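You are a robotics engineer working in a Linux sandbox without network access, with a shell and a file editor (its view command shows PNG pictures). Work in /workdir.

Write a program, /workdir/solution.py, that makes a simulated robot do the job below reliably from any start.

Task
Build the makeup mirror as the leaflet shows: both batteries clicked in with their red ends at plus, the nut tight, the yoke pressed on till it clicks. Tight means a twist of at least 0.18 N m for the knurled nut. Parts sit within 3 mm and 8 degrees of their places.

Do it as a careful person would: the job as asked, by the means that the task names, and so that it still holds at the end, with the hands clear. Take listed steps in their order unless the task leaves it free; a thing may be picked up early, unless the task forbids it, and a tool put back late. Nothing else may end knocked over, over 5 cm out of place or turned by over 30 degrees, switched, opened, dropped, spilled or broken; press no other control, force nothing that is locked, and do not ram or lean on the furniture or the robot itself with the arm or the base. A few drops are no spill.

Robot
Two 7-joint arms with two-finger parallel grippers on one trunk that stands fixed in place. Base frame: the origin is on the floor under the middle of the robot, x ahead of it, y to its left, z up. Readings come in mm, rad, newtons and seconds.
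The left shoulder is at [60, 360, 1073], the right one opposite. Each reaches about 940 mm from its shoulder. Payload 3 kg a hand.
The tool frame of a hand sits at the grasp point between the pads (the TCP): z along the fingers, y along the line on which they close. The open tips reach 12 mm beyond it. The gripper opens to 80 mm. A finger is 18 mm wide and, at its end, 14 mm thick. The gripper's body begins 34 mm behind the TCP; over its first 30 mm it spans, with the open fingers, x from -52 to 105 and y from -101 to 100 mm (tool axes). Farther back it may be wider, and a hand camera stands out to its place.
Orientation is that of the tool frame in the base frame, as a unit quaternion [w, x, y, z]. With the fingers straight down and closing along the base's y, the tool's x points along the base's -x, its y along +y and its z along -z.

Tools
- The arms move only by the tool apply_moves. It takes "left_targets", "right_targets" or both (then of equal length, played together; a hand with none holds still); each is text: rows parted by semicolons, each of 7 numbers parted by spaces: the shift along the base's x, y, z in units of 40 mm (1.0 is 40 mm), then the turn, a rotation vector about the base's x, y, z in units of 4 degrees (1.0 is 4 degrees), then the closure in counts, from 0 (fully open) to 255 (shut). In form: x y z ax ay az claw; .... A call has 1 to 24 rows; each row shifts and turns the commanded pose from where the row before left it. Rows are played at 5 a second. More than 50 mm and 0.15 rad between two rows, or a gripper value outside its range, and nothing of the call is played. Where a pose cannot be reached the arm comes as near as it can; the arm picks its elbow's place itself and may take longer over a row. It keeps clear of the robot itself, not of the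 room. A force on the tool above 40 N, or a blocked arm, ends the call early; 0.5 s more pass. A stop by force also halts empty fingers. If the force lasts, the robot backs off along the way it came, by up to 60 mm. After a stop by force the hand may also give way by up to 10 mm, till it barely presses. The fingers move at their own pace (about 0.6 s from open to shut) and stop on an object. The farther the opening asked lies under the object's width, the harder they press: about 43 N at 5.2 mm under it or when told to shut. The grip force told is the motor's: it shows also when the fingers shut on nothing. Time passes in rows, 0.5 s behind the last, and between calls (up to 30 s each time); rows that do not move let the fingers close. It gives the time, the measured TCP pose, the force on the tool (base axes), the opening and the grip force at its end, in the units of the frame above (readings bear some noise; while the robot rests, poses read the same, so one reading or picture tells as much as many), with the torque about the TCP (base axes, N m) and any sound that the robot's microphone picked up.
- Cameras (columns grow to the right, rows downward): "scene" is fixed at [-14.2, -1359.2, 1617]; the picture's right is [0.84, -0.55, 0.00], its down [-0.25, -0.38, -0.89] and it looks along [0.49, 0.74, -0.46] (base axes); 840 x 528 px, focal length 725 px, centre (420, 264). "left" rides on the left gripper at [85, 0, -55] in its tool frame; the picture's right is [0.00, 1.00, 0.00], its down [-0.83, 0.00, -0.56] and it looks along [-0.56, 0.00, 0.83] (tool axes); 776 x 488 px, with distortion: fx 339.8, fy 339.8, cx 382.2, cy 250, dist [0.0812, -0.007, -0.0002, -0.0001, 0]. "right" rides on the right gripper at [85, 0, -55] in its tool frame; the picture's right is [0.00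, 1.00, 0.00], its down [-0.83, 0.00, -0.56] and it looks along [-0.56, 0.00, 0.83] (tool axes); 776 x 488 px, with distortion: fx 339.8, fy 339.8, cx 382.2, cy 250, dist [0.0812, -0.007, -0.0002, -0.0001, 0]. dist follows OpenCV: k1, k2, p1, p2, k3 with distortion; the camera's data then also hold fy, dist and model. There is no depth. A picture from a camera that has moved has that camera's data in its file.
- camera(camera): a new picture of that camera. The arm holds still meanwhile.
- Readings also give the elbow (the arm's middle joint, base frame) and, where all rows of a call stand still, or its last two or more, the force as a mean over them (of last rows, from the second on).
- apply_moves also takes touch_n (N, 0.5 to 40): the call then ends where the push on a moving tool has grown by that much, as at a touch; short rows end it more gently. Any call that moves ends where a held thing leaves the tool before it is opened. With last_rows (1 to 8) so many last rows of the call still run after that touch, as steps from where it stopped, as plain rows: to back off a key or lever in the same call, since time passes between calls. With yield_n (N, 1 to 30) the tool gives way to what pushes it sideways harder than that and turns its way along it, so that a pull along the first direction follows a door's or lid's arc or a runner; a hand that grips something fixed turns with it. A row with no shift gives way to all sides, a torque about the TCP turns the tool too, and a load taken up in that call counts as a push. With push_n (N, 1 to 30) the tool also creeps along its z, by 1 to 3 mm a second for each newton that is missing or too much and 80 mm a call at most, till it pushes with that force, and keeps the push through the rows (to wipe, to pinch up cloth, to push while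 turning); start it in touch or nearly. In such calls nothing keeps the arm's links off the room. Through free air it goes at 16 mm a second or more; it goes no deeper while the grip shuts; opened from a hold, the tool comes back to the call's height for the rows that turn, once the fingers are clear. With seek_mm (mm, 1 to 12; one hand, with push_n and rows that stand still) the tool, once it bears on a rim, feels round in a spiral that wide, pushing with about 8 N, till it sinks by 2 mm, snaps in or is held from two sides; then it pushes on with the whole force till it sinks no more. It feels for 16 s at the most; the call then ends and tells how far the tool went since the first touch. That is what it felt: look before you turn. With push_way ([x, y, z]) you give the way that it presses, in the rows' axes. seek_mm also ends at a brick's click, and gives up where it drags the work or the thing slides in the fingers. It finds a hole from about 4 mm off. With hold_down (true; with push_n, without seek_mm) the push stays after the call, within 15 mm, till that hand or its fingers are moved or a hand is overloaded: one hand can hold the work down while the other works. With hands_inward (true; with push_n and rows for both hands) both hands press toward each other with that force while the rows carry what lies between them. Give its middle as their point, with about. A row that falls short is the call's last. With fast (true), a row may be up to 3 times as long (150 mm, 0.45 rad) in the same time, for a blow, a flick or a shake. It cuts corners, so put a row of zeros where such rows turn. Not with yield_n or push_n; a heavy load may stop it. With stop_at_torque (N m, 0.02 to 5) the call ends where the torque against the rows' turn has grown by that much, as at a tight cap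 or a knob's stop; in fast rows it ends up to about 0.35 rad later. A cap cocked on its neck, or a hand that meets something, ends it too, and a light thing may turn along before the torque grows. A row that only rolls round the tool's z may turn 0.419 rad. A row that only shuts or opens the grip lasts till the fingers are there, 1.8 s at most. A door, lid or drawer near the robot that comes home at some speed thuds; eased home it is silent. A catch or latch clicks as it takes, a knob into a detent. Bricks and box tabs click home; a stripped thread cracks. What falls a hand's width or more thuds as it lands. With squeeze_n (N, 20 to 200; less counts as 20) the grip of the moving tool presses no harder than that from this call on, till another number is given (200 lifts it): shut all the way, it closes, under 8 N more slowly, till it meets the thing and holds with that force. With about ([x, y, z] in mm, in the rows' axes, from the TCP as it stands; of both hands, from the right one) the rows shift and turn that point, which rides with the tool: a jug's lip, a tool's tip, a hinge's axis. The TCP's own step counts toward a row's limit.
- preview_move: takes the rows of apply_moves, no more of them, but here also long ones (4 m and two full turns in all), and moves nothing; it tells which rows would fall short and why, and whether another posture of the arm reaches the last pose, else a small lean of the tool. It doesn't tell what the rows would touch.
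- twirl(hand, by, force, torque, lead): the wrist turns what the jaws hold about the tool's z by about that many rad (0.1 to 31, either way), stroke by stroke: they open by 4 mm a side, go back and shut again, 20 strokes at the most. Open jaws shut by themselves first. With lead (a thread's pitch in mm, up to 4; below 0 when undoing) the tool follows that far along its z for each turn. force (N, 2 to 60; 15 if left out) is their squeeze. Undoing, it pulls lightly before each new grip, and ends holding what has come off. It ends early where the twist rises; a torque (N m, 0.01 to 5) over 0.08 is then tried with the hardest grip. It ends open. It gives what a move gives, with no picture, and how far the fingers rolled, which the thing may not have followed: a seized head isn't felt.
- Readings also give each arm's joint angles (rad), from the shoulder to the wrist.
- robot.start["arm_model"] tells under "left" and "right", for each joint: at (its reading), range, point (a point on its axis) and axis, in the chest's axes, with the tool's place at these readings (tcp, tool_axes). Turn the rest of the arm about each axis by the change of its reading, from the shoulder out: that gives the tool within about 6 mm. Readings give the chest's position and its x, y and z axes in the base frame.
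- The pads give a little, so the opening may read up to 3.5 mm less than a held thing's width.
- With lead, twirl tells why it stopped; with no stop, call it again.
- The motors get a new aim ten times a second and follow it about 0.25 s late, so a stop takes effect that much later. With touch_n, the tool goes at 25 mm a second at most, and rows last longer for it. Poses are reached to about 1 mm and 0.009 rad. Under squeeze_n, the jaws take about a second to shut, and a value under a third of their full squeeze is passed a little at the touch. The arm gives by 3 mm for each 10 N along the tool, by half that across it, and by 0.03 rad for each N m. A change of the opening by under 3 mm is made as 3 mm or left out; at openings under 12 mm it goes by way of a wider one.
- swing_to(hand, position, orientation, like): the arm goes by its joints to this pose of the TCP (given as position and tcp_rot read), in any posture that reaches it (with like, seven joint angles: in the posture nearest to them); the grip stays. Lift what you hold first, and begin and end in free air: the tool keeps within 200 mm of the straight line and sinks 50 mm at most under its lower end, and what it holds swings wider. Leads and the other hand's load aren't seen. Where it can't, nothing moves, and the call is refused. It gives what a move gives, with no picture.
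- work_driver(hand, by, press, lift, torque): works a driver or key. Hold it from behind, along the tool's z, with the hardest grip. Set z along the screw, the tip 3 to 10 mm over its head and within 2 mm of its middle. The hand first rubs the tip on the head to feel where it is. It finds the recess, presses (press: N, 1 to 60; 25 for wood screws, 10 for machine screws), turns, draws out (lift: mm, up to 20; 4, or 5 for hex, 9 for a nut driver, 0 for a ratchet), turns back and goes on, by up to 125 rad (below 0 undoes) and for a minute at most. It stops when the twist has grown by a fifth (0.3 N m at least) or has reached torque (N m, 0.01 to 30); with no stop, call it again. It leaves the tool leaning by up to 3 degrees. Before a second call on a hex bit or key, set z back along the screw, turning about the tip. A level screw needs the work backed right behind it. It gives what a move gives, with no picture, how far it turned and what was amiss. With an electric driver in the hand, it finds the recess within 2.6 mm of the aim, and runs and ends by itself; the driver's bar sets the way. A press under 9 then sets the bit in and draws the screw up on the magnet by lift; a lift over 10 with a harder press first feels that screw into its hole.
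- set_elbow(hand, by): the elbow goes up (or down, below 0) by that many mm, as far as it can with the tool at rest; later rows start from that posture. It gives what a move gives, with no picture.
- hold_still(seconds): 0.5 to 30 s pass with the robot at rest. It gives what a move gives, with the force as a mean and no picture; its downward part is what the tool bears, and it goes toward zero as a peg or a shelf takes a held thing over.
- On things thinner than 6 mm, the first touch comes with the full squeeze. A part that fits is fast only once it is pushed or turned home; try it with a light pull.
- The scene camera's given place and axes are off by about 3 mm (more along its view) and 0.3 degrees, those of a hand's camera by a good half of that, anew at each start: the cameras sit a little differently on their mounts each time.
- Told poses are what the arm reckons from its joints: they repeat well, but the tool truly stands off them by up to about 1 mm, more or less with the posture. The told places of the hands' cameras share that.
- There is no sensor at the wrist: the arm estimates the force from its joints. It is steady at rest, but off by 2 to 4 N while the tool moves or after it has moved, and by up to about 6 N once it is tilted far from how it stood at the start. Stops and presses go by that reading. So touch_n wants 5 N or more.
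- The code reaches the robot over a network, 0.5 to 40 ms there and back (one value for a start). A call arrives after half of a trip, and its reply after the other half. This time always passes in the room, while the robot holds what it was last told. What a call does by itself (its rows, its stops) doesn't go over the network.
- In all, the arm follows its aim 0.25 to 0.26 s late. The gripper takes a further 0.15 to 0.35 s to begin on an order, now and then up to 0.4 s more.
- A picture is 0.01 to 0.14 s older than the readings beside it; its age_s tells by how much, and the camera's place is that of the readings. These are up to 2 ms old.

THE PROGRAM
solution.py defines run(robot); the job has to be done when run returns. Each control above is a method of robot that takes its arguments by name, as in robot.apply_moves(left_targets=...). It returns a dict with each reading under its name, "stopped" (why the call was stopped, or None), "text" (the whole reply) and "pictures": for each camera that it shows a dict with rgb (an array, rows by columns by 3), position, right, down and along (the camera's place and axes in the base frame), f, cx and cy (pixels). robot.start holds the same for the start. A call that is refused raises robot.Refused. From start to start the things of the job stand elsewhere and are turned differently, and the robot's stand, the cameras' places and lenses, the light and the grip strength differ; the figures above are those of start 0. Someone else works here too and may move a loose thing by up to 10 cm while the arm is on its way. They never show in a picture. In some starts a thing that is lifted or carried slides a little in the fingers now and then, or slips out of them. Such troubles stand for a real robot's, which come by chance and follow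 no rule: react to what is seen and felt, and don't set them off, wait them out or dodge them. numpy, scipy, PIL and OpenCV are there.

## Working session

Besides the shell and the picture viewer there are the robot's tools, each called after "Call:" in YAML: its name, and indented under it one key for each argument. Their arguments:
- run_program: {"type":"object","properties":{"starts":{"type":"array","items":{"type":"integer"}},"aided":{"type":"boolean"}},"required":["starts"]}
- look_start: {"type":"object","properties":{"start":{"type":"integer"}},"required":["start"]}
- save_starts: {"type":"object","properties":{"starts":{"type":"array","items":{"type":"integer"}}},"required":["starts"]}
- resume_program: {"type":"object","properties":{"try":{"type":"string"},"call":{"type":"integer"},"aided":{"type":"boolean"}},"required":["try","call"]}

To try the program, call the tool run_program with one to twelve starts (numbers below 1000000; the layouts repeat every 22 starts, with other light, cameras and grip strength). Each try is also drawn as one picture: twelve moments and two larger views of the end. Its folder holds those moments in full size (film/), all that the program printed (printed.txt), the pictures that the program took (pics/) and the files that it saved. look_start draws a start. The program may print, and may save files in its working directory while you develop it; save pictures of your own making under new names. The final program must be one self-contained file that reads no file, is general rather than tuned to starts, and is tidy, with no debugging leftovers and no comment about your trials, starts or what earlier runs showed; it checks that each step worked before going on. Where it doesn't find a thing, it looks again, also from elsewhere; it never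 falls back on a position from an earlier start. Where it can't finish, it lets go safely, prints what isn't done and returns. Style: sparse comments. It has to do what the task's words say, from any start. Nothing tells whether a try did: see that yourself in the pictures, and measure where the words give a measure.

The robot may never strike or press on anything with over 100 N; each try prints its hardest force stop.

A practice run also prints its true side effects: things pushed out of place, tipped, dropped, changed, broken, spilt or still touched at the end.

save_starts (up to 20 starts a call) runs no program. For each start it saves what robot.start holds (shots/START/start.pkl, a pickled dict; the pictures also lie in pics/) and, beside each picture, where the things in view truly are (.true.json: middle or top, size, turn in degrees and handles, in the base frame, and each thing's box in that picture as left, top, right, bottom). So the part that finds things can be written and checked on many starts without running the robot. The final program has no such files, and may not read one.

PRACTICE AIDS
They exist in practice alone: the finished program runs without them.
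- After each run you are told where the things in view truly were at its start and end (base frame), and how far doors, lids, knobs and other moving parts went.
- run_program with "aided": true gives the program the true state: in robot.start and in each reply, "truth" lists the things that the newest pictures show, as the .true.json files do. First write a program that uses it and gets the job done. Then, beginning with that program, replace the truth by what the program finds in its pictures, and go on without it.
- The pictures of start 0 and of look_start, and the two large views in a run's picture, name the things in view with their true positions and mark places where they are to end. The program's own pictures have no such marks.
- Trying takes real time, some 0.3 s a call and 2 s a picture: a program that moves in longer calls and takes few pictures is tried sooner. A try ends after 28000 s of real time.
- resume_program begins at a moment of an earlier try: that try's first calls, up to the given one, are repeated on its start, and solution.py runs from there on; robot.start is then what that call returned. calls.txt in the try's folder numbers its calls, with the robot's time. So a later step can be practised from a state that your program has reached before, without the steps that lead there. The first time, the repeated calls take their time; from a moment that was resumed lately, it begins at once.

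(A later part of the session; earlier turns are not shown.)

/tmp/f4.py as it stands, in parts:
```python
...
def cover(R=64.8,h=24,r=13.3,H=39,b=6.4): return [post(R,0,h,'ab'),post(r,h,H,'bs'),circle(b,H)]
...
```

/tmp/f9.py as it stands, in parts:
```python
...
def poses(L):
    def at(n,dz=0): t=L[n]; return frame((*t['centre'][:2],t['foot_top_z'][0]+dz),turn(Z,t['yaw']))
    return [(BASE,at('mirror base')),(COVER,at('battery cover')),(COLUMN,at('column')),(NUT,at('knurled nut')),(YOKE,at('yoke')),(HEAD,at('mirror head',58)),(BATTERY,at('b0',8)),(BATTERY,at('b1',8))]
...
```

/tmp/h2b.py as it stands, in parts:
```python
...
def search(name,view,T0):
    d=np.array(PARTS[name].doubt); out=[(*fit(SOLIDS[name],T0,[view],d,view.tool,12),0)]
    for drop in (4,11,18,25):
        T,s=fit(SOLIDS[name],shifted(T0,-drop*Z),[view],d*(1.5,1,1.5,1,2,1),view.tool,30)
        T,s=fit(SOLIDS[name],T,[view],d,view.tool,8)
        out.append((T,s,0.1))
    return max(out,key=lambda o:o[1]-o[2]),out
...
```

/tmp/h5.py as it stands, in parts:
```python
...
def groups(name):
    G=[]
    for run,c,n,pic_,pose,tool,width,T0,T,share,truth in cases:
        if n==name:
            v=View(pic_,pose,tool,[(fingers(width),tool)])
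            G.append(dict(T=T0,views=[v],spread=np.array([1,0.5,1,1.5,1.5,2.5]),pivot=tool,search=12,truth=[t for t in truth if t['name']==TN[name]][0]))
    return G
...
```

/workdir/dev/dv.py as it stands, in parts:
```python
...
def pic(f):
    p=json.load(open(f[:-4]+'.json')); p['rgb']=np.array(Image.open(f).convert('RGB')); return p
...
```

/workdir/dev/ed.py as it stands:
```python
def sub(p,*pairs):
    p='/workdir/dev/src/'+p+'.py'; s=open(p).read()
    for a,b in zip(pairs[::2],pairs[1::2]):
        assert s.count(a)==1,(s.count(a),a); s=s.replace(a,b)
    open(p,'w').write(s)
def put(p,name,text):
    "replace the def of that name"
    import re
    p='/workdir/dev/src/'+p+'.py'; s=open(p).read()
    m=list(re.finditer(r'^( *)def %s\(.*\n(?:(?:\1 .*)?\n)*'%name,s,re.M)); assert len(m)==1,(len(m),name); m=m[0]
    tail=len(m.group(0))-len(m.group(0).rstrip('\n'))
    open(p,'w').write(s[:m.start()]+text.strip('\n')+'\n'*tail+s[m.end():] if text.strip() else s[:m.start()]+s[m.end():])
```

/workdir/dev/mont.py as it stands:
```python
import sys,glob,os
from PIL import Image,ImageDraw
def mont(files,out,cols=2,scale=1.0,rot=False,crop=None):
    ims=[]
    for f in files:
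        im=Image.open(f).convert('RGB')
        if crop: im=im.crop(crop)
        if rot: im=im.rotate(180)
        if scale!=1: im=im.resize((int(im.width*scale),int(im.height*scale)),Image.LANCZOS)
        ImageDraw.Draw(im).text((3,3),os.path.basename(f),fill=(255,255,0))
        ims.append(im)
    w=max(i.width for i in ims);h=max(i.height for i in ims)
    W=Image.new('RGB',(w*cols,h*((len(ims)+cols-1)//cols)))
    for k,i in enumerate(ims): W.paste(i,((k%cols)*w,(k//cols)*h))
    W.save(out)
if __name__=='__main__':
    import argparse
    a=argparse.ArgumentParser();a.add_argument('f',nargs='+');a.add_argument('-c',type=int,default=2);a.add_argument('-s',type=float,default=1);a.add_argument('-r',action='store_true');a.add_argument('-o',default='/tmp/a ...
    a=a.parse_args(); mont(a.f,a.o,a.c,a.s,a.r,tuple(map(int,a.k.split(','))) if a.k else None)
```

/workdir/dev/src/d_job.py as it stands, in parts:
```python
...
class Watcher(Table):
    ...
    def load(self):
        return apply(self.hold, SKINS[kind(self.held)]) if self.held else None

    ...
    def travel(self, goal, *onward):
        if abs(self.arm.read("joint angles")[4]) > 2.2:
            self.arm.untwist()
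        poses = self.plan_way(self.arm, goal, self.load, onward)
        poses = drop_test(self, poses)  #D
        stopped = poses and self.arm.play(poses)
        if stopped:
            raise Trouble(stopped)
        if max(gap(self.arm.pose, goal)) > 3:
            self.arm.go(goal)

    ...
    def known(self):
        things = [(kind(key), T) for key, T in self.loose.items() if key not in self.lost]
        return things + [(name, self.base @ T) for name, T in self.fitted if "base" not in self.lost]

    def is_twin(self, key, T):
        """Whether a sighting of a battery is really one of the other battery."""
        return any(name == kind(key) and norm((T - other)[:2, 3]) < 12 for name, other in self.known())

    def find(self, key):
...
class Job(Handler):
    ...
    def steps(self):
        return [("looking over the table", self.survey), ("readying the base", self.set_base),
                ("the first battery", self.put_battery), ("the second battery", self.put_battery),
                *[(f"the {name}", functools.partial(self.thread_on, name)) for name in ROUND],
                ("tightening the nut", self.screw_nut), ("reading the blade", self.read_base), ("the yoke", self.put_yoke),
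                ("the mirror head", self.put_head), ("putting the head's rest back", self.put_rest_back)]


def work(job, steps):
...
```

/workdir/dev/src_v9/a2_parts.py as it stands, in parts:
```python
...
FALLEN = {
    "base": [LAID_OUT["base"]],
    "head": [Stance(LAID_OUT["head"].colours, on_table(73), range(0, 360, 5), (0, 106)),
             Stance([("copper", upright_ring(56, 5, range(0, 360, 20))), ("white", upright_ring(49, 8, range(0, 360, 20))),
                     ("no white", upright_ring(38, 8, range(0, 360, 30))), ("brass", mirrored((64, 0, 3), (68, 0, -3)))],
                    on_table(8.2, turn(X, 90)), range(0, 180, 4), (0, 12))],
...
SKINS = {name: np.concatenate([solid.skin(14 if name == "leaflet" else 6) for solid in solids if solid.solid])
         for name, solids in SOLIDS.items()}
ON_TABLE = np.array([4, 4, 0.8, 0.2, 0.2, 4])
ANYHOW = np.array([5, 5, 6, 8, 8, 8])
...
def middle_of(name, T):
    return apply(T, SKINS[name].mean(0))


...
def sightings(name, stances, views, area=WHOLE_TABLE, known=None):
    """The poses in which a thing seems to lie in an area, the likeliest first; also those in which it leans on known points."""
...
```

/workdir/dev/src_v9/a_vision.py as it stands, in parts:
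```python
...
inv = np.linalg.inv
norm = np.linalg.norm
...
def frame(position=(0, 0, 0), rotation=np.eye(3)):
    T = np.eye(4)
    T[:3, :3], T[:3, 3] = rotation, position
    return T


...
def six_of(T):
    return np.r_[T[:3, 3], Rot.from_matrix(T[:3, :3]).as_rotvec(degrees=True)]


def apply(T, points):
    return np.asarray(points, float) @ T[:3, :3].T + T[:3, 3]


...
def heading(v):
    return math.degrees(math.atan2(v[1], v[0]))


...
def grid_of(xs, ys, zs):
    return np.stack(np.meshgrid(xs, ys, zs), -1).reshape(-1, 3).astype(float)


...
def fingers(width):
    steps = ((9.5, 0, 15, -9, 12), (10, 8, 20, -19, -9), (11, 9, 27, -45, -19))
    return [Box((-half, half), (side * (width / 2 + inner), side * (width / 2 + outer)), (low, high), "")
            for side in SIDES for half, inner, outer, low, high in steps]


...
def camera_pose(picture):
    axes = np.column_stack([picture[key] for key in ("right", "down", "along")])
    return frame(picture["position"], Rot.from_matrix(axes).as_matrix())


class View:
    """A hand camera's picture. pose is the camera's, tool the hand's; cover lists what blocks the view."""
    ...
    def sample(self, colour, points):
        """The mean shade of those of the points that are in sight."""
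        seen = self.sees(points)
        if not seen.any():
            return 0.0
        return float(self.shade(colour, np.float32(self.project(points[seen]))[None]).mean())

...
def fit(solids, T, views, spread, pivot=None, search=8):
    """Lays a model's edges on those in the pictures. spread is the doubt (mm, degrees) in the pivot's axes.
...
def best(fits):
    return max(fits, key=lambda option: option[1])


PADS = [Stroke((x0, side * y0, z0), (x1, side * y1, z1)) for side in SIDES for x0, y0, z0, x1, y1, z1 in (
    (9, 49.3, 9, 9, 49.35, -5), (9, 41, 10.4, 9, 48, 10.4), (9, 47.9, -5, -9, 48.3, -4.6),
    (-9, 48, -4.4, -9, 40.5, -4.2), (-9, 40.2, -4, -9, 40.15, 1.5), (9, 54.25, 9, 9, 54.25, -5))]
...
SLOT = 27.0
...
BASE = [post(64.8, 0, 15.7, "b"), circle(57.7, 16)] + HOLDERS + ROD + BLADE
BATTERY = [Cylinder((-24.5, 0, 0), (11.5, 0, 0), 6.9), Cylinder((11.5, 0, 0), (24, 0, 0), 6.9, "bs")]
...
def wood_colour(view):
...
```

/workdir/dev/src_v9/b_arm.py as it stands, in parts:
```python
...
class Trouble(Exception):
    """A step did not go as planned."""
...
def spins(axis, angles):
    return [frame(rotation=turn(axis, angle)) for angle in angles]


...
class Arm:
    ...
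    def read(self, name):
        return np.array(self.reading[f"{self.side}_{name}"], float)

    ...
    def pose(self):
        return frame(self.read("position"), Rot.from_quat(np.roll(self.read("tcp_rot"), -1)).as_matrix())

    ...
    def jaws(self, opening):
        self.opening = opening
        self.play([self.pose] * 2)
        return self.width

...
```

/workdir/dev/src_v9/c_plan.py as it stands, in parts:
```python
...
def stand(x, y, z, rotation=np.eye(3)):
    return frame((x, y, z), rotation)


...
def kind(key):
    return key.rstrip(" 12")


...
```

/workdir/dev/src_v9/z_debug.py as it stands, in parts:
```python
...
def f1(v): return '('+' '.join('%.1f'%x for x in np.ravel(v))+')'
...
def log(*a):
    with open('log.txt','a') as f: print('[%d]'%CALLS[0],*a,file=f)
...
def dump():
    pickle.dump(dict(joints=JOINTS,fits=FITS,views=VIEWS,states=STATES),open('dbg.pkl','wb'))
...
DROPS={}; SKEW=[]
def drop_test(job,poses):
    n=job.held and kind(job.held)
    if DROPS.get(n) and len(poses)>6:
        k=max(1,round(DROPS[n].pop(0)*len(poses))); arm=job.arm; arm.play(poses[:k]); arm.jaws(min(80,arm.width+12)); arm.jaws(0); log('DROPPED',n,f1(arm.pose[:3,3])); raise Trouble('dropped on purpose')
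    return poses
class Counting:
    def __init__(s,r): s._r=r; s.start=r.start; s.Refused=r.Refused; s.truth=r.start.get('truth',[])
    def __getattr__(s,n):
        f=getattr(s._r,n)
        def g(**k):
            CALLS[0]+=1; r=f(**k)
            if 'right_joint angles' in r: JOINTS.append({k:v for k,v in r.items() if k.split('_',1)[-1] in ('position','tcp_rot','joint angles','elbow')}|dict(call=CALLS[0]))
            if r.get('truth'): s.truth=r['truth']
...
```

```bash
cd /workdir && cat dev/src/a_vision.py
```

```text
import collections
import functools
import itertools
import math
import re
from dataclasses import dataclass

import cv2
import numpy as np
from scipy import ndimage
from scipy.spatial import cKDTree
from scipy.spatial.transform import Rotation as Rot

X, Y, Z = np.eye(3)
SIDES = (-1, 1)
TABLE = 740.0
inv = np.linalg.inv
norm = np.linalg.norm


# ---------------------------------------------------------------- geometry

def turn(axis, degrees):
    return Rot.from_rotvec(np.radians(degrees) * np.asarray(axis, float)).as_matrix()


def frame(position=(0, 0, 0), rotation=np.eye(3)):
    T = np.eye(4)
    T[:3, :3], T[:3, 3] = rotation, position
    return T


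def nudge(six):
    return frame(six[:3], Rot.from_rotvec(six[3:], degrees=True).as_matrix())


def six_of(T):
    return np.r_[T[:3, 3], Rot.from_matrix(T[:3, :3]).as_rotvec(degrees=True)]


def apply(T, points):
    return np.asarray(points, float) @ T[:3, :3].T + T[:3, 3]


def unit(v):
    return v / np.maximum(norm(v, axis=-1, keepdims=True), 1e-9)


def cross(a, b):
    return np.array([a[1] * b[2] - a[2] * b[1], a[2] * b[0] - a[0] * b[2], a[0] * b[1] - a[1] * b[0]])


def wrap(degrees):
    return (degrees + 180) % 360 - 180


def heading(v):
    return math.degrees(math.atan2(v[1], v[0]))


def line(a, b, spacing):
    a, b = np.asarray(a, float), np.asarray(b, float)
    n = max(2, round(norm(b - a) / spacing))
    share = (np.arange(n) + 1) / (n + 1)
    return a + share[:, None] * (b - a), np.tile(unit(b - a), (n, 1))


def ring(radius, height, count=12):
    angle = np.arange(count) * 2 * np.pi / count
    return np.c_[radius * np.cos(angle), radius * np.sin(angle), np.full(count, height)]


def mirrored(*points):
    return [(s * x, t * y, z) for x, y, z in points for s in SIDES for t in (SIDES if y else (1,))]


def grid_of(xs, ys, zs):
    return np.stack(np.meshgrid(xs, ys, zs), -1).reshape(-1, 3).astype(float)


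class Stroke:
    solid = False

    def __init__(self, a, b):
        self.a, self.b = a, b

    def edges(self, eye, spacing):
        yield line(self.a, self.b, spacing)

    def raised(self, height):
        return Stroke(self.a + height * Z, self.b + height * Z)


class Cylinder:
    """Its shown edges are among the end circles (a, b) and the sides (s)."""

    def __init__(self, a, b, radius, shown="abs", solid=True):
        self.a, self.b = np.array(a, float), np.array(b, float)
        self.radius, self.shown, self.solid = radius, shown, solid
        self.length = norm(self.b - self.a)
        self.axis = (self.b - self.a) / self.length

    def edges(self, eye, spacing):
        away = eye - self.a
        away = away - (away @ self.axis) * self.axis
        e1 = unit(away)
        e2 = np.cross(self.axis, e1)
        count = int(np.clip(2 * np.pi * self.radius / spacing, 12, 120))
        angle = np.linspace(0, 2 * np.pi, count, endpoint=False)[:, None]
        cos, sin = np.cos(angle), np.sin(angle)
        for key, end in (("a", self.a), ("b", self.b)):
            if key in self.shown:
                yield end + self.radius * (cos * e1 + sin * e2), cos * e2 - sin * e1
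        if "s" in self.shown and self.radius < 0.8 * norm(away):
            near = self.radius / norm(away)
            for side in SIDES:
                offset = self.radius * (near * e1 + side * math.sqrt(1 - near ** 2) * e2)
                yield line(self.a + offset, self.b + offset, spacing)

    def raised(self, height):
        return Cylinder(self.a + height * Z, self.b + height * Z, self.radius, self.shown, self.solid)

    def skin(self, spacing):
        e1 = unit(np.cross(self.axis, (0.6, 0.7, 0.3)))
        spokes = np.concatenate([ring(r, 0, max(6, round(2 * np.pi * r / spacing)))
                                 for r in np.arange(self.radius, 0, -2 * spacing)])
        spokes = spokes[:, :2] @ [e1, np.cross(self.axis, e1)]
        return np.concatenate([spokes + middle for middle in np.linspace(self.a, self.b, 2 + int(self.length / spacing))])

    def span(self, origin, rays, shrink):
        origin = origin - self.a
        height, climb = origin @ self.axis, rays @ self.axis + 1e-9
        o, d = origin - height * self.axis, rays - climb[:, None] * self.axis
        dd, od = (d * d).sum(1) + 1e-9, d @ o
        half = np.sqrt(np.maximum(od ** 2 - dd * (o @ o - (self.radius - shrink) ** 2), 0))
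        ends = np.sort([(shrink - height) / climb, (self.length - shrink - height) / climb], axis=0)
        return np.maximum((-od - half) / dd, ends[0]), np.minimum((-od + half) / dd, ends[1])


class Box:
    """Its shown edges are those along the named axes."""

    def __init__(self, xs, ys, zs, shown="xyz", solid=True):
        self.limits, self.shown, self.solid = np.sort(np.array([xs, ys, zs], float)), shown, solid

    def edges(self, eye, spacing):
        for axis, key in enumerate("xyz"):
            i, j = (axis + 1) % 3, (axis + 2) % 3
            for u in self.limits[i] if key in self.shown else ():
                for v in self.limits[j]:
                    ends = np.zeros((2, 3))
                    ends[:, axis], ends[:, i], ends[:, j] = self.limits[axis], u, v
                    yield line(*ends, spacing)

    def raised(self, height):
        return Box(*(self.limits + height * Z[:, None]), self.shown, self.solid)

    def skin(self, spacing):
        return grid_of(*[np.linspace(low, high, 2 + int((high - low) / spacing)) for low, high in self.limits])

    def span(self, origin, rays, shrink):
        t = np.sort([(self.limits[:, 0] + shrink - origin) / (rays + 1e-9),
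                     (self.limits[:, 1] - shrink - origin) / (rays + 1e-9)], axis=0)
        return t[0].max(1), t[1].min(1)


def post(radius, low, high, shown="abs"):
    return Cylinder((0, 0, low), (0, 0, high), radius, shown)


def circle(radius, height):
    return Cylinder((0, 0, height - 1), (0, 0, height), radius, "b", solid=False)


def hidden(solids, T, eye, points, shrink):
    origin = apply(inv(T), eye)
    rays = apply(inv(T), points) - origin
    blocked = np.zeros(len(points), bool)
    for solid in solids:
        if solid.solid:
            enter, leave = solid.span(origin, rays, shrink)
            blocked |= (leave > np.maximum(enter, 0)) & (enter < 1)
    return blocked


def outline(solids, eye, spacing):
    points, tangents = map(np.concatenate, zip(*[edge for solid in solids for edge in solid.edges(eye, spacing)]))
    seen = ~hidden(solids, np.eye(4), eye, points, 0.25)
    return points[seen], tangents[seen]


def fingers(width):
    steps = ((9.5, 0, 15, -9, 12), (10, 8, 20, -19, -9), (11, 9, 27, -45, -19))
    return [Box((-half, half), (side * (width / 2 + inner), side * (width / 2 + outer)), (low, high), "")
            for side in SIDES for half, inner, outer, low, high in steps]


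# ---------------------------------------------------------------- pictures

def camera_pose(picture):
    axes = np.column_stack([picture[key] for key in ("right", "down", "along")])
    return frame(picture["position"], Rot.from_matrix(axes).as_matrix())


class View:
    """A hand camera's picture. pose is the camera's, tool the hand's; cover lists what blocks the view."""

    def __init__(self, picture, pose, tool, cover=(), wood=None):
        self.picture, self.pose, self.tool, self.cover, self.wood = picture, pose, tool, list(cover), wood
        self.eye = pose[:3, 3]
        r, g, b = cv2.split(cv2.GaussianBlur(picture["rgb"].astype(np.float32), (0, 0), 0.7))
        self.tones = cv2.merge([(r + g + b) / 3, r - g, g - b])

    def colours(self):
        return colour_maps(self.picture["rgb"], wood_colour(self) if self.wood is None else self.wood)

    def moved(self, by):
        return View(self.picture, frame(by) @ self.pose, frame(by) @ self.tool,
                    [(solids, frame(by) @ T) for solids, T in self.cover])

    def project(self, points):
        picture = self.picture
        local = apply(inv(self.pose), points)
        x, y = np.moveaxis(np.clip(local[..., :2] / np.maximum(local[..., 2:], 1), -2, 2), -1, 0)
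        k1, k2, p1, p2, k3 = picture["dist"]
        r = x * x + y * y
        gain = 1 + r * (k1 + r * (k2 + r * k3))
        return np.stack([picture["f"] * (x * gain + 2 * p1 * x * y + p2 * (r + 2 * x * x)) + picture["cx"],
                         picture["fy"] * (y * gain + 2 * p2 * x * y + p1 * (r + 2 * y * y)) + picture["cy"]], -1)

    def sees(self, points, margin=4):
        pixels = self.project(points)
        seen = ((pixels > margin) & (pixels < np.array(self.tones.shape[1::-1]) - margin)).all(1)
        for solids, T in self.cover:
            seen &= ~hidden(solids, T, self.eye, points, -1)
        return seen

    def shade(self, colour, pixels):
        """How much the pixels look like a material, or with "no " before its name, unlike it."""
        likeness = cv2.remap(self.colours[colour.split()[-1]], pixels, None, cv2.INTER_LINEAR) / np.float32(255)
        return 1 - likeness if colour.startswith("no ") else likeness

    def sample(self, colour, points):
        """The mean shade of those of the points that are in sight."""
        seen = self.sees(points)
        if not seen.any():
            return 0.0
        return float(self.shade(colour, np.float32(self.project(points[seen]))[None]).mean())

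    def lookup(self, grid):
        """Pixels for a grid of points, and weights that favour near, unblocked sight."""
        coarse = grid[::3, ::3].reshape(-1, 3)
        weight = self.sees(coarse) * (400 / norm(coarse - self.eye, axis=1)) ** 3
        weight = weight.reshape(grid[::3, ::3].shape[:2]).repeat(3, 0).repeat(3, 1)[:grid.shape[0], :grid.shape[1]]
        return np.float32(self.project(grid)), np.float32(weight)

    def profiles(self, pixels, normals, offsets):
        """Edge strength across each pixel, at the given offsets along its normal."""
        along = normals[:, ::-1] * (1, -1)
        ends = np.r_[offsets[0] - 1, offsets[0] - 0.5, offsets, offsets[-1] + 0.5, offsets[-1] + 1]
        spots = pixels[:, None] + ends[:, None] * normals[:, None]
        rows = [cv2.remap(self.tones, np.float32(spots + k * along[:, None]), None, cv2.INTER_CUBIC,
                          borderMode=cv2.BORDER_REPLICATE) for k in (-1.3, 0, 1.3)]
        mean = sum(rows) / 3
        across = norm(mean[:, 3:-1] - mean[:, 1:-3], axis=2)
        askew = norm(rows[2] - rows[0], axis=2)[:, 2:-2] / 2.6
        return across, np.maximum(across - askew, 0)


def edge_terms(solids, T, pivot, view, reach):
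    """Edge strengths across a model's visible outline, and how a nudge of the pivot moves that outline."""
    eye = apply(inv(T), view.eye)
    points, tangents = outline(solids, eye, norm(eye) / 90)
    points, tangents = apply(T, points), tangents @ T[:3, :3].T
    pixels = view.project(points)
    ahead = view.project(points + 0.1 * tangents) - pixels
    keep = view.sees(points) & (norm(ahead, axis=1) * norm(points - view.eye, axis=1) > 6)
    if not keep.any():
        return None
    points, pixels, normals = points[keep], pixels[keep], unit(ahead[keep])[:, ::-1] * (1, -1)
    moves = [view.project(apply(pivot @ nudge(step) @ inv(pivot), points)) - pixels for step in 0.1 * np.eye(6)]
    slopes = np.stack([(move * normals).sum(1) * 10 for move in moves], 1)
    trust = np.minimum(1, norm(points - view.eye, axis=1) / 100) ** 3
    return (slopes, trust, *view.profiles(pixels, normals, np.arange(-reach, reach + 0.1, 0.5)))


def nearest_edges(across, clean, reach):
    offsets = np.arange(-reach, reach + 0.1, 0.5)[1:-1]
    before, middle, after = across[:, :-2], across[:, 1:-1], across[:, 2:]
    peaks = (middle >= before) & (middle > after)
    strength = clean[:, 1:-1] ** 2 / (clean[:, 1:-1] ** 2 + 4.0 ** 2) * peaks
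    pick = np.arange(len(across)), (strength * np.exp(-(offsets / reach) ** 2)).argmax(1)
    bend = np.minimum(before[pick] - 2 * middle[pick] + after[pick], -1e-6)
    return offsets[pick[1]] + np.clip(0.25 * (before[pick] - after[pick]) / bend, -0.5, 0.5), strength[pick]


def best_nudge(slopes, clean, reach, spread):
    """A seeded random search for the nudge that puts most of the outline on edges."""
    rows, dice = np.arange(len(slopes)), np.random.default_rng(0)
    size = np.minimum(spread, 0.4 * reach / np.maximum(np.sqrt((slopes ** 2).mean(0)), 1e-3))
    leaders = np.zeros((1, 6))
    for scale in (1, 0.4, 0.2, 0.1):
        merit = clean / (clean + 8)
        merit = cv2.GaussianBlur(merit, (0, 0), 1 + 0.2 * reach * scale, sigmaY=0.1)
        merit[:, [0, -1]] = 0
        trials = np.resize(leaders, (1200, 6))
        trials[len(leaders):] += scale * size * dice.normal(size=(1200 - len(leaders), 6))
        columns = np.clip(np.rint(2 * (trials @ slopes.T + reach)), 0, merit.shape[1] - 1).astype(int)
        scores = merit[rows, columns].mean(1) - 0.002 * ((trials / spread) ** 2).sum(1)
        leaders = trials[np.argsort(-scores)[:12]]
    return leaders[0]


def fit(solids, T, views, spread, pivot=None, search=8):
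    """Lays a model's edges on those in the pictures. spread is the doubt (mm, degrees) in the pivot's axes.

    Gives the pose and the share of the visible outline that lies on edges."""
    pivot = T if pivot is None else pivot
    spread = np.maximum(spread, 1e-3)
    grip, total, share = inv(pivot) @ T, np.zeros(6), 0.0
    for stage, reach in enumerate((search, 3, 2.5, 2, 2)):
        moved = pivot @ nudge(total)
        terms = [edge_terms(solids, moved @ grip, moved, view, reach) for view in views]
        terms = [term for term in terms if term is not None]
        if sum(len(term[0]) for term in terms) < 12:
            return T, 0.0
        slopes, trust, across, clean = map(np.concatenate, zip(*terms))
        if stage == 0:
            total = best_nudge(slopes, clean, reach, spread) if search > 3 else total
            continue
        gaps, strength = nearest_edges(across, clean, reach)
        step = np.zeros(6)
        for soft in (0.7 * reach, 0.4 * reach, 0.3 * reach):
            weights = trust * strength / (1 + ((gaps - slopes @ step) / soft) ** 2) ** 2
            step = np.linalg.solve(slopes.T * weights @ slopes + np.diag(spread ** -2.0),
                                   slopes.T @ (weights * gaps) - total / spread ** 2)
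        total = total + step
        share = np.mean(strength * np.exp(-(gaps - slopes @ step) ** 2 / 2))
    return pivot @ nudge(total) @ grip, share


def best(fits):
    return max(fits, key=lambda option: option[1])


PADS = [Stroke((x0, side * y0, z0), (x1, side * y1, z1)) for side in SIDES for x0, y0, z0, x1, y1, z1 in (
    (9, 49.3, 9, 9, 49.35, -5), (9, 41, 10.4, 9, 48, 10.4), (9, 47.9, -5, -9, 48.3, -4.6),
    (-9, 48, -4.4, -9, 40.5, -4.2), (-9, 40.2, -4, -9, 40.15, 1.5), (9, 54.25, 9, 9, 54.25, -5))]


def yoke_arc(degrees):
    a = math.radians(degrees)
    return np.array([67.7 * math.sin(a), 0, -66 * math.cos(a)]) * (1 - 0.022 * math.sin(2 * a) ** 2) + 79.5 * Z


def across(radius, half, shown="abs", solid=True):
    return Cylinder((0, -half, 0), (0, half, 0), radius, shown, solid)


SLOT = 27.0
ROD = [post(5.4, 16, 76, "s"), post(5.9, 76, 92, "s"), post(5, 92, 94, "")]
BLADE = [Box((-4.35, 4.35), (-2.35, 2.35), (94, 108))]
HOLDERS = [solid for y in (-SLOT, SLOT) for s in SIDES for solid in (
    Box((26 * s, 29.5 * s), (y - 9, y + 9), (16, 30.7), "y"),
    Box((17 * s, 23 * s), (y + 7.5, y + 10.4), (16, 27.2), "x"),
    Box((17 * s, 23 * s), (y - 7.5, y - 10.4), (16, 27.2), "x"),
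    Stroke((34, y + 0.8 * s, 16), (43.5, y + 0.8 * s, 16)),
    Stroke((38.7 + 0.8 * s, y - 4.8, 16), (38.7 + 0.8 * s, y + 4.8, 16)))]
BASE = [post(64.8, 0, 15.7, "b"), circle(57.7, 16)] + HOLDERS + ROD + BLADE
BATTERY = [Cylinder((-24.5, 0, 0), (11.5, 0, 0), 6.9), Cylinder((11.5, 0, 0), (24, 0, 0), 6.9, "bs")]
COVER = [post(64.8, 0, 24, "ab"), post(13.7, 24, 38.8, "bs"), circle(6.2, 38.8), circle(61, 0)]
COLUMN = [post(10.92, 0.6, 24.3)] + [
    circle(r, 12.45 + s * h) for s in SIDES for r, h in ((6.11, 11.65), (7.23, 12.5), (10.45, 12.5))]
NUT = [post(15.55, 0, 11.9, "ab"), circle(6.2, 11.9), circle(7.5, 0)]
YOKE = [post(10.45, 0.3, 20.7)] + [solid for s in SIDES for solid in (
    Box((60.2 * s, 76 * s), (-8.45, 8.45), (72.5, 91.3), "xz"), Stroke((76 * s, -8, 91.3), (76 * s, 8, 91.3)),
    *[Cylinder(yoke_arc(s * a), yoke_arc(s * (a + 10)), 4.06, "s") for a in range(5, 80, 10)])]
HEAD = [across(57.8, 5), across(53.75, 8.2, "ab"), across(43.6, 8.2, "ab", solid=False)] + [
    Box((56 * s, 71.6 * s), (-3.8, 3.8), (-7.3, 7.3)) for s in SIDES]


def ramp(values, low, high):
    return np.clip((values - low) / (high - low), 0, 1)


def wood_colour(view):
    x, y = np.mgrid[520:900:8, -620:340:8]
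    points = np.c_[x.ravel(), y.ravel(), np.full(x.size, TABLE)]
    u, v = view.project(points[view.sees(points)]).astype(int).T
    colours = view.picture["rgb"][v, u].astype(float)
    warmth = (colours[:, 0] + 4) / (colours[:, 2] + 4)
    return np.median(colours[warmth > 0.8 * np.percentile(warmth, 90)], 0)


def colour_maps(rgb, wood):
    """How much each pixel looks like each material, judged against the table's wood."""
    smooth = cv2.GaussianBlur(rgb.astype(np.float32), (0, 0), 0.8)
    r, g, b = cv2.split(np.log((smooth + 4) / np.float32(wood + 4)))
    hue, warmth = r - 2 * g + b, (r - b) / 2
    plain = ramp(warmth, -0.14, -0.22) * ramp(hue, 0.2, 0.1)
    maps = dict(copper=ramp(hue, 0.05, 0.12) * ramp(hue, 0.6, 0.4) * ramp(warmth, -0.25, -0.15),
                brass=ramp(hue, -0.08, -0.16), blue=ramp(g - b, -0.45, -0.65) * ramp(r - g, 0, -0.25),
                red=ramp(hue, 0.3, 0.6) * ramp(r - g, -0.1, 0.15), white=plain * ramp(g, 0.4, 0.6),
                dark=ramp(g, -0.2, -0.6), wood=ramp(abs(hue), 0.1, 0.05) * ramp(warmth, -0.16, -0.08))
    return {name: np.uint8(255 * values) for name, values in maps.items()}


def detect(probes, stance, yaws, views, area, cell, count=3):
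    """Slides a pattern of (colour, points) over an area; gives the best (score, pose) pairs."""
    probes = [(colour, apply(stance, points)) for colour, points in probes]
    levels = [2 * np.round(points[:, 2] / 2) for _, points in probes]
    pad = int(max(norm(points[:, :2], axis=1).max() for _, points in probes) / cell) + 2
    xs, ys = (np.arange(low - pad * cell, high + pad * cell, cell) for low, high in area)
    grid = np.stack(np.meshgrid(xs, ys, [0.0], indexing="ij"), -1)[:, :, 0]
    shape, layers = (len(xs) - 2 * pad, len(ys) - 2 * pad), {}
    for height in np.unique(np.concatenate(levels)):
        lookups = [(view, *view.lookup(grid + height * Z)) for view in views]
        for colour in {colour for (colour, _), heights in zip(probes, levels) if height in heights}:
            total = sum(weight * view.shade(colour, pixels) for view, pixels, weight in lookups)
            layers[colour, height] = (total + 0.004) / (sum(weight for _, _, weight in lookups) + 0.01)
    top, top_yaw = np.zeros(shape, np.float32), np.zeros(shape)
    for yaw in yaws:
        score = np.ones(shape, np.float32)
        for (colour, points), heights in zip(probes, levels):
            total = np.zeros(shape, np.float32)
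            for (x, y, _), height in zip(points @ turn(Z, yaw).T, heights):
                i, j = pad + round(x / cell), pad + round(y / cell)
                total += layers[colour, height][i:i + shape[0], j:j + shape[1]]
            score *= total / len(points)
        top_yaw[score > top] = yaw
        top = np.maximum(top, score)
    found = []
    for _ in range(count):
        i, j = np.unravel_index(top.argmax(), shape)
        pose = frame((xs[i + pad], ys[j + pad], 0), turn(Z, top_yaw[i, j])) @ stance
        found.append((float(top[i, j]) ** (1 / len(probes)), pose))
        cv2.circle(top, (int(j), int(i)), int(20 / cell), 0, -1)
    return found


def carve(colours, views, area, known, cell=3):
    """The corner of a grid over an area, and for each colour the cells that show it and lie off the known points."""
    xs, ys, zs = (np.arange(*limits, cell) for limits in (*area, (TABLE, TABLE + 51 * cell)))
    shapes = np.zeros((len(colours), len(xs), len(ys), len(zs)), bool)
    for i in range(0, len(xs), 12):
        slab = np.stack(np.meshgrid(xs[i:i + 12], ys, zs, indexing="ij"), -1)
        lookups = [(view, *view.lookup(slab.reshape(len(slab), -1, 3))) for view in views]
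        seen = sum(weight > 0 for _, _, weight in lookups).reshape(slab.shape[:3])
        wood, *votes = (sum((weight > 0) * view.shade(colour, pixels) for view, pixels, weight in lookups).reshape(seen.shape)
                        for colour in ["wood"] + colours)
        for shape, count in zip(shapes[:, i:i + 12], votes):
            shown = (wood < 0.7) & (seen > 1) & (count > 0.45 * seen + 0.2)
            shape[shown] = known.query(slab[shown], distance_upper_bound=6)[0] > 5
    return np.array([xs[0], ys[0], zs[0]]), shapes


def detect_tilted(probes, views, area, known, count=8, cell=3):
    """A seeded random search for a pattern of (colour, points) at any tilt; gives the best (score, pose) pairs."""
    corner, shapes = carve([colour for colour, _ in probes], views, area, known, cell)
    if not all(shape.any() for shape in shapes):
        return []
    fields = [np.float32(ndimage.distance_transform_edt(~shape, cell)) for shape in shapes]
    middle = np.mean(probes[0][1], 0)
    patterns = [points - middle for _, points in probes]

    def misfit(turns, places, scale):
        cells = [(points @ turns.as_matrix().transpose(0, 2, 1) + places[:, None] - corner) / cell for points in patterns]
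        gaps = [ndimage.map_coordinates(field, np.moveaxis(at, -1, 0), order=1, cval=50) for field, at in zip(fields, cells)]
        return np.mean([(gap ** 2 / (gap ** 2 + scale ** 2)).mean(1) for gap in gaps], 0)

    dice, size = np.random.default_rng(0), norm(patterns[0], axis=1).max()
    turns = Rot.random(8000, dice)
    places = corner + cell * dice.choice(np.argwhere(shapes[0]), len(turns)) - turns.apply(dice.choice(patterns[0], len(turns)))
    for scale in (20, 12, 7, 4, 2.5):
        costs = misfit(turns, places, scale)
        for _ in range(14):
            steps = 0.5 * scale * dice.random((len(turns), 1)) * dice.normal(size=(2, len(turns), 3))
            new_turns, new_places = Rot.from_rotvec(1.5 * steps[0] / size) * turns, places + steps[1]
            new_costs = misfit(new_turns, new_places, scale)
            better = (new_costs < costs)[:, None]
            turns = Rot.from_quat(np.where(better, new_turns.as_quat(), turns.as_quat()))
            places, costs = np.where(better, new_places, places), np.minimum(new_costs, costs)
        kept = np.argsort(costs)[:len(costs) // 3]
        turns, places, costs = turns[kept], places[kept], costs[kept]
    return [(1 - cost, frame(place - R @ middle, R)) for cost, place, R in zip(costs[:count], places, turns.as_matrix())]
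```

```bash
cd /workdir && ls runs/065_start2003/pics/2[4-8]*_right.png; python3 dev/mont.py $(ls runs/065_start2003/pics/2[4-8]*_right.png | sed -n '6,11p') -c 3 -s 0.6 -o /tmp/a.png
```

```text
runs/065_start2003/pics/240_right.png
runs/065_start2003/pics/243_right.png
runs/065_start2003/pics/246_right.png
runs/065_start2003/pics/249_right.png
runs/065_start2003/pics/254_right.png
runs/065_start2003/pics/257_right.png
runs/065_start2003/pics/260_right.png
runs/065_start2003/pics/264_right.png
runs/065_start2003/pics/267_right.png
runs/065_start2003/pics/270_right.png
runs/065_start2003/pics/274_right.png
runs/065_start2003/pics/280_right.png
runs/065_start2003/pics/283_right.png
runs/065_start2003/pics/287_right.png
```

View /tmp/a.png

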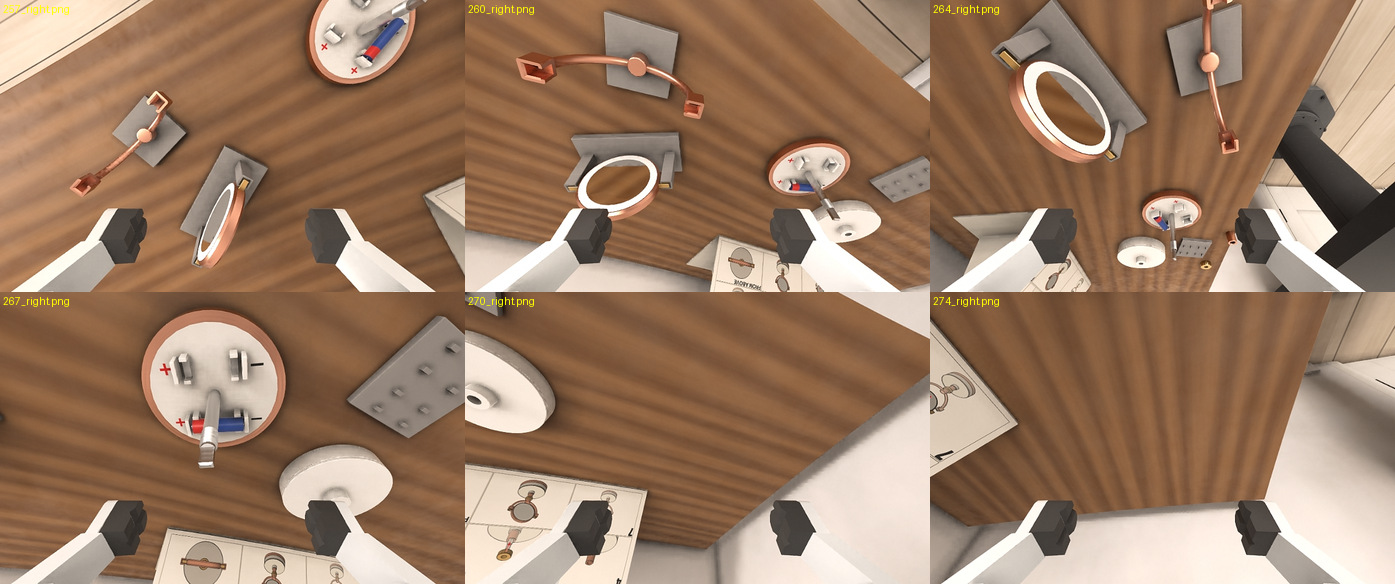

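```bash
cd /workdir && python3 dev/mont.py runs/065_start2003/pics/{280,283,287}_right.png $(ls runs/065_start2003/pics/{29,30}*_right.png | head -3) -c 3 -s 0.6 -o /tmp/a.png; sed -n 236,292p runs/065_start2003/calls.txt | tr '\n' ';'
```

```text
236 334.9 s apply_moves;237 334.9 s camera;238 334.9 s preview_move;239 337.6 s apply_moves;240 337.6 s camera;241 342.9 s hold_still;242 343.8 s apply_moves;243 345.3 s apply_moves;244 345.4 s preview_move;245 349.5 s apply_moves;246 349.5 s camera;247 349.5 s preview_move;248 352.4 s apply_moves;249 352.4 s camera;250 352.5 s preview_move;251 355.5 s apply_moves;252 355.5 s camera;253 359.3 s preview_move;254 361.6 s apply_moves;255 361.6 s camera;256 361.7 s preview_move;257 365.4 s apply_moves;258 365.4 s camera;259 365.5 s preview_move;260 370.8 s apply_moves;261 373.3 s apply_moves;262 373.3 s camera;263 379.0 s preview_move;264 383.7 s apply_moves;265 383.7 s camera;266 383.9 s preview_move;267 387.0 s apply_moves;268 387.0 s camera;269 387.1 s preview_move;270 389.8 s apply_moves;271 389.8 s camera;272 389.8 s preview_move;273 392.5 s apply_moves;274 392.5 s camera;275 396.3 s preview_move;276 398.6 s apply_moves;277 398.6 s camera;278 410.1 s preview_move;279 410.1 s preview_move;280 410.1 s preview_move;281 410.1 s preview_move;282 412.6 s apply_moves;283 415.0 s apply_moves;284 416.9 s apply_moves;285 421.4 s apply_moves;286 422.1 s apply_moves;287 423.6 s apply_moves;288 425.1 s hold_still;289 426.4 s apply_moves;290 428.1 s apply_moves;291 431.6 s apply_moves;292 432.9 s swing_to;
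```

View /tmp/a.png

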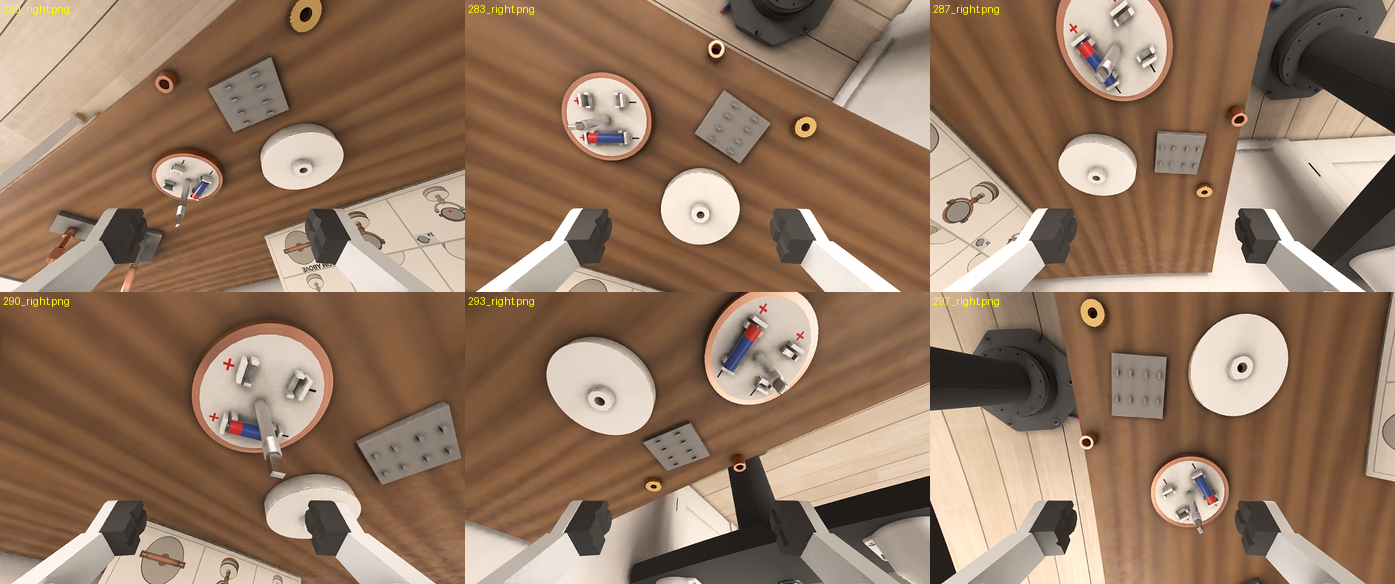

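```bash
cd /workdir && cat > /tmp/t2.py <<'E'
import sys; sys.path.insert(0,'/workdir/dev')
from dv import *
D='/workdir/runs/065_start2003/pics/'
import json
p0=pic(D+'000_right.png')
# tool from camera: nominal mount
st=pickle.load(open('/workdir/shots/1/start.pkl','rb')); q=st['right_tcp_rot']; tool=frame(st['right_position'],Rot.from_quat([*q[1:],q[0]]).as_matrix())
mount=inv(tool)@camera_pose(st['pictures']['right'])
def V(n,cal=None):
    p=pic(D+'%03d_right.png'%n); cam=camera_pose(p); t=cam@inv(mount)
    return p,cam,t
p,cam,t=V(7)
seen,share=fit(PADS,t,[View(p,cam,t)],np.array([1.5,1.5,2.5,.15,.15,.15]),cam,30); print(share); M=inv(seen)@cam
wood=wood_colour(View(p,t@M,t,[(fingers(80),t)]))
def W(n):
    p,cam,t=V(n); return View(p,t@M,t,[(fingers(80),t)],wood)
vs=[W(n) for n in (280,283,287)]
base=sightings('base',FALLEN['base'],vs)[0]
T=fit(BASE[:2],base,vs,ON_TABLE,search=14)[0]
marks=grid_of((36,38.7,41.5),(-SLOT,SLOT),16)
base=best([(T@s,W(290).sample('red',apply(T@s,marks))) for s in spins(Z,range(0,360,2))])[0]
base,sh=fit(BASE,base,[W(290)]+vs,ON_TABLE); print(base[:3,3],heading(base[:,0]),sh)
bs=[(base@stand(0,y,27),fit(BATTERY,base@stand(0,y,27),vs,ON_TABLE)[1]) for y in (-SLOT,SLOT)]; print([b[1] for b in bs]); bat=best(bs)[0]; print('fitted',bat[:3,3])
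sup=cKDTree(np.r_[apply(base,SKINS['base']),apply(bat,SKINS['battery'])])
for ns in ((280,283,287),(270,274,280,283,287),(274,280,283,287),(270,274,280)):
  for spot in ((700,-100),(700,220)):
    vs=[W(n) for n in ns]
    for v in vs: v.cover.append((BATTERY,bat))
    for T in sightings('battery',FALLEN['battery'],vs,[(v-270,v+270) for v in spot],sup)[:3]:
        close=W(290); mid=middle_of('battery',T)
        flat,lean=(fit(BATTERY,T,[close]+vs,s,frame(mid),14) for s in (ON_TABLE,ANYHOW))
        print(ns,spot,'rel',six_of(inv(bat)@T),'confirm',round(flat[1],2),round(lean[1],2),six_of(inv(bat)@flat[0]),six_of(inv(bat)@lean[0]))
E
python3 /tmp/t2.py
```

```text
0.9560797357622098
[ 665.49 -234.32  739.34] -63.39010905428232 0.7449537731640556
[np.float64(0.36837793388551643), np.float64(0.710101015064689)]
fitted [ 689.73 -222.17  766.23]
(280, 283, 287) (700, -100) rel [-0.2  -1.45  2.91 30.3   0.83 -1.02] confirm 0.54 0.56 [-0.22 -0.69  2.06 30.3   0.97 -0.48] [ 0.52  1.19 -0.69 30.18 -6.15 -3.03]
(280, 283, 287) (700, -100) rel [ 18.99  -2.45 -19.26   0.23   0.01  -0.2 ] confirm 0.3 0.32 [ 15.04  -2.84 -19.69   0.23   0.01   1.33] [ 14.87   1.11 -25.87   0.23   2.55   3.49]
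(270, 274, 280, 283, 287) (700, -100) rel [-0.2  -1.45  2.91 30.3   0.83 -1.02] confirm 0.54 0.56 [-0.22 -0.69  2.06 30.3   0.97 -0.48] [ 0.52  1.19 -0.69 30.18 -6.15 -3.03]
(270, 274, 280, 283, 287) (700, -100) rel [ 18.99  -2.45 -19.26   0.23   0.01  -0.2 ] confirm 0.3 0.32 [ 15.04  -2.84 -19.69   0.23   0.01   1.33] [ 14.87   1.11 -25.87   0.23   2.55   3.49]
(274, 280, 283, 287) (700, -100) rel [-0.2  -1.45  2.91 30.3   0.83 -1.02] confirm 0.54 0.56 [-0.22 -0.69  2.06 30.3   0.97 -0.48] [ 0.52  1.19 -0.69 30.18 -6.15 -3.03]
(274, 280, 283, 287) (700, -100) rel [ 18.99  -2.45 -19.26   0.23   0.01  -0.2 ] confirm 0.3 0.32 [ 15.04  -2.84 -19.69   0.23   0.01   1.33] [ 14.87   1.11 -25.87   0.23   2.55   3.49]
(270, 274, 280) (700, -100) rel [-4.14  2.    4.56  0.23  0.01  0.2 ] confirm 0.56 0.59 [ 1.34 -2.23  4.32  0.23  0.01 -1.55] [ 0.54  1.2  -0.7   0.23 -5.07 -4.59]
```

```bash
cd /workdir && python3 - <<'E'
exec(open('dev/ed.py').read())
sub('d_job',
'''        return any(name == kind(key) and norm((T - other)[:2, 3]) < 12 for name, other in self.known())
''',
'''        return any(name == kind(key) and all(abs((inv(other) @ T)[:2, 3]) < (30, 12)) for name, other in self.known())
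''')
E
cat > /tmp/t3.py <<'E'
import glob,re,numpy as np
P=lambda l:np.array([float(x) for x in re.search(r'\((\S+) (\S+) (\S+)\)',l).groups()])
rows=[]
for f in sorted(glob.glob('/workdir/runs/0[3-6]*/log.txt')):
    L=open(f).read().split('\n')
    for i,l in enumerate(L):
        nat=' mv ' in l and 'left the tool' in l and any('TROUBLE' in x and 'battery' in x for x in L[i:i+3])
        forced='DROPPED battery' in l
        if nat or forced:
            p=P(l)
            prev=next(x for x in L[i-1::-1] if ' mv ' in x); 
            n=next((x for x in L[i:] if re.search(r'\] note battery',x) or 'not found' in x),None)
            q=P(n) if n and 'note' in n else None
            rows.append((nat,f.split('/')[-2],p,q,P(prev),re.search(r'row \d+',l)[0] if nat else '',re.search(r't\d+ (\d+)',l)[1] if nat else ''))
for nat in (True,False):
    print('natural' if nat else 'forced')
    for r in rows:
        if r[0]==nat:
            _,f,p,q,p0,row,n=r
            if nat: print(f,row,n,'at',p.round(),'went',(p-p0).round(),'ends',None if q is None else ((q-p)[:2].round(),round(q[2])))
    d=[np.linalg.norm((r[3]-r[2])[:2]) for r in rows if r[0]==nat and r[3] is not None]
    print(len(d),np.round(np.percentile(d,[25,50,75,90,100])),sum(r[0]==nat and r[3] is None for r in rows))
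E
python3 /tmp/t3.py
```

```text
natural
032_start16 row 7 22 at [721. -39. 789.] went [ 29. -49.   1.] ends (array([-29.,  33.]), 754)
033_start2 row 19 19 at [767. -87. 817.] went [ 283. -102.   29.] ends (array([-2.,  1.]), 769)
033_start4 row 11 21 at [ 710. -194.  845.] went [ 132. -210.   58.] ends (array([-23.,  38.]), 747)
033_start4 row 20 22 at [ 761. -239.  867.] went [ 140. -244.   80.] ends (array([ -3., -15.]), 763)
036_start4 row 8 21 at [ 667. -124.  790.] went [  88. -141.    3.] ends (array([ 59., -68.]), 747)
038_start41 row 5 5 at [628.  63. 788.] went [-0.  0. 25.] ends (array([-1., -1.]), 754)
040_start32 row 7 18 at [664. -67. 789.] went [ 51. -80.   2.] ends (array([16., 42.]), 747)
042_start50 row 18 22 at [ 771. -197.  890.] went [ 151. -271.  106.] ends (array([15., 59.]), 756)
042_start53 row 9 40 at [715.  12. 895.] went [162. -33. 106.] ends (array([-176.,  -36.]), 747)
042_start59 row 5 5 at [530.  31. 787.] went [ 0.  0. 24.] ends (array([1., 2.]), 755)
042_start59 row 7 14 at [609. -59. 889.] went [ 77. -91. 100.] ends (array([-19.,  27.]), 748)
049_start73 row 1 1 at [ 762. -174.  793.] went [ 1. -2. -0.] ends (array([1., 1.]), 772)
053_start73 row 5 5 at [661.  18. 788.] went [-0. -0. 25.] ends (array([1., 3.]), 754)
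053_start76 row 12 40 at [618. -53. 790.] went [ 47. -69.   3.] ends (array([  42., -120.]), 748)
054_start67 row 8 34 at [ 645. -249.  861.] went [  26. -187.   73.] ends (array([0., 2.]), 773)
054_start73 row 11 20 at [736. -92. 820.] went [  39. -136.   32.] ends (array([-9., 33.]), 747)
066_start2003 row 7 34 at [614. -95. 790.] went [ -5. -34.   4.] ends (array([ 30., -70.]), 747)
066_start2008 row 10 16 at [760. -96. 838.] went [  97. -176.   52.] ends (array([-29.,  53.]), 747)
066_start2008 row 11 22 at [710. -87. 800.] went [  91. -161.   14.] ends (array([-28.,  56.]), 747)
19 [  3.  44.  62.  97. 180.] 0
forced
28 [  1.   2.   3.  34. 180.] 1
```

```bash
cd /workdir && python3 - <<'E'
exec(open('dev/ed.py').read())
put('z_debug','drop_test','''
def drop_test(job,poses):
    n=job.held and kind(job.held)
    if DROPS.get(n) and len(poses)>8:
        k=min(max(1,round(DROPS[n].pop(0)*len(poses))-2),len(poses)-5); arm=job.arm
        rows=list(arm.rows(arm.pose,poses[:k+4])); claw=round(255*(1-min(80,arm.width+10)/80))
        rows[k:]=[r.rpartition(' ')[0]+' %d'%claw for r in rows[k:]]
        for part in (rows[:-24],rows[-24:]):
            if part: arm.reading=job.robot.apply_moves(**{arm.side+'_targets':';'.join(part)})
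        arm.jaws(0); log('DROPPED',n,f1(arm.pose[:3,3])); raise Trouble('dropped on purpose')
    return poses
''')
E
cat > dev/src/x1.py <<'E'

def run(robot):
    robot=Counting(robot); job=Job(robot); t=_time.time()
    rng=np.random.default_rng(int(abs(robot.start['right_position'][0])*10)+SEED)
    for n in STRESS: DROPS.setdefault(n,[]).append(rng.uniform(*SPAN))
    try: work(job, job.steps())
    except Exception: log(traceback.format_exc()); print(traceback.format_exc()[-400:])
    log('real time %.0f'%(_time.time()-t)); dump()
STRESS=('battery','battery','nut'); SEED=1; SPAN=(0.2,0.9)
E
dev/mk x1
```

```text
2117 lines
```

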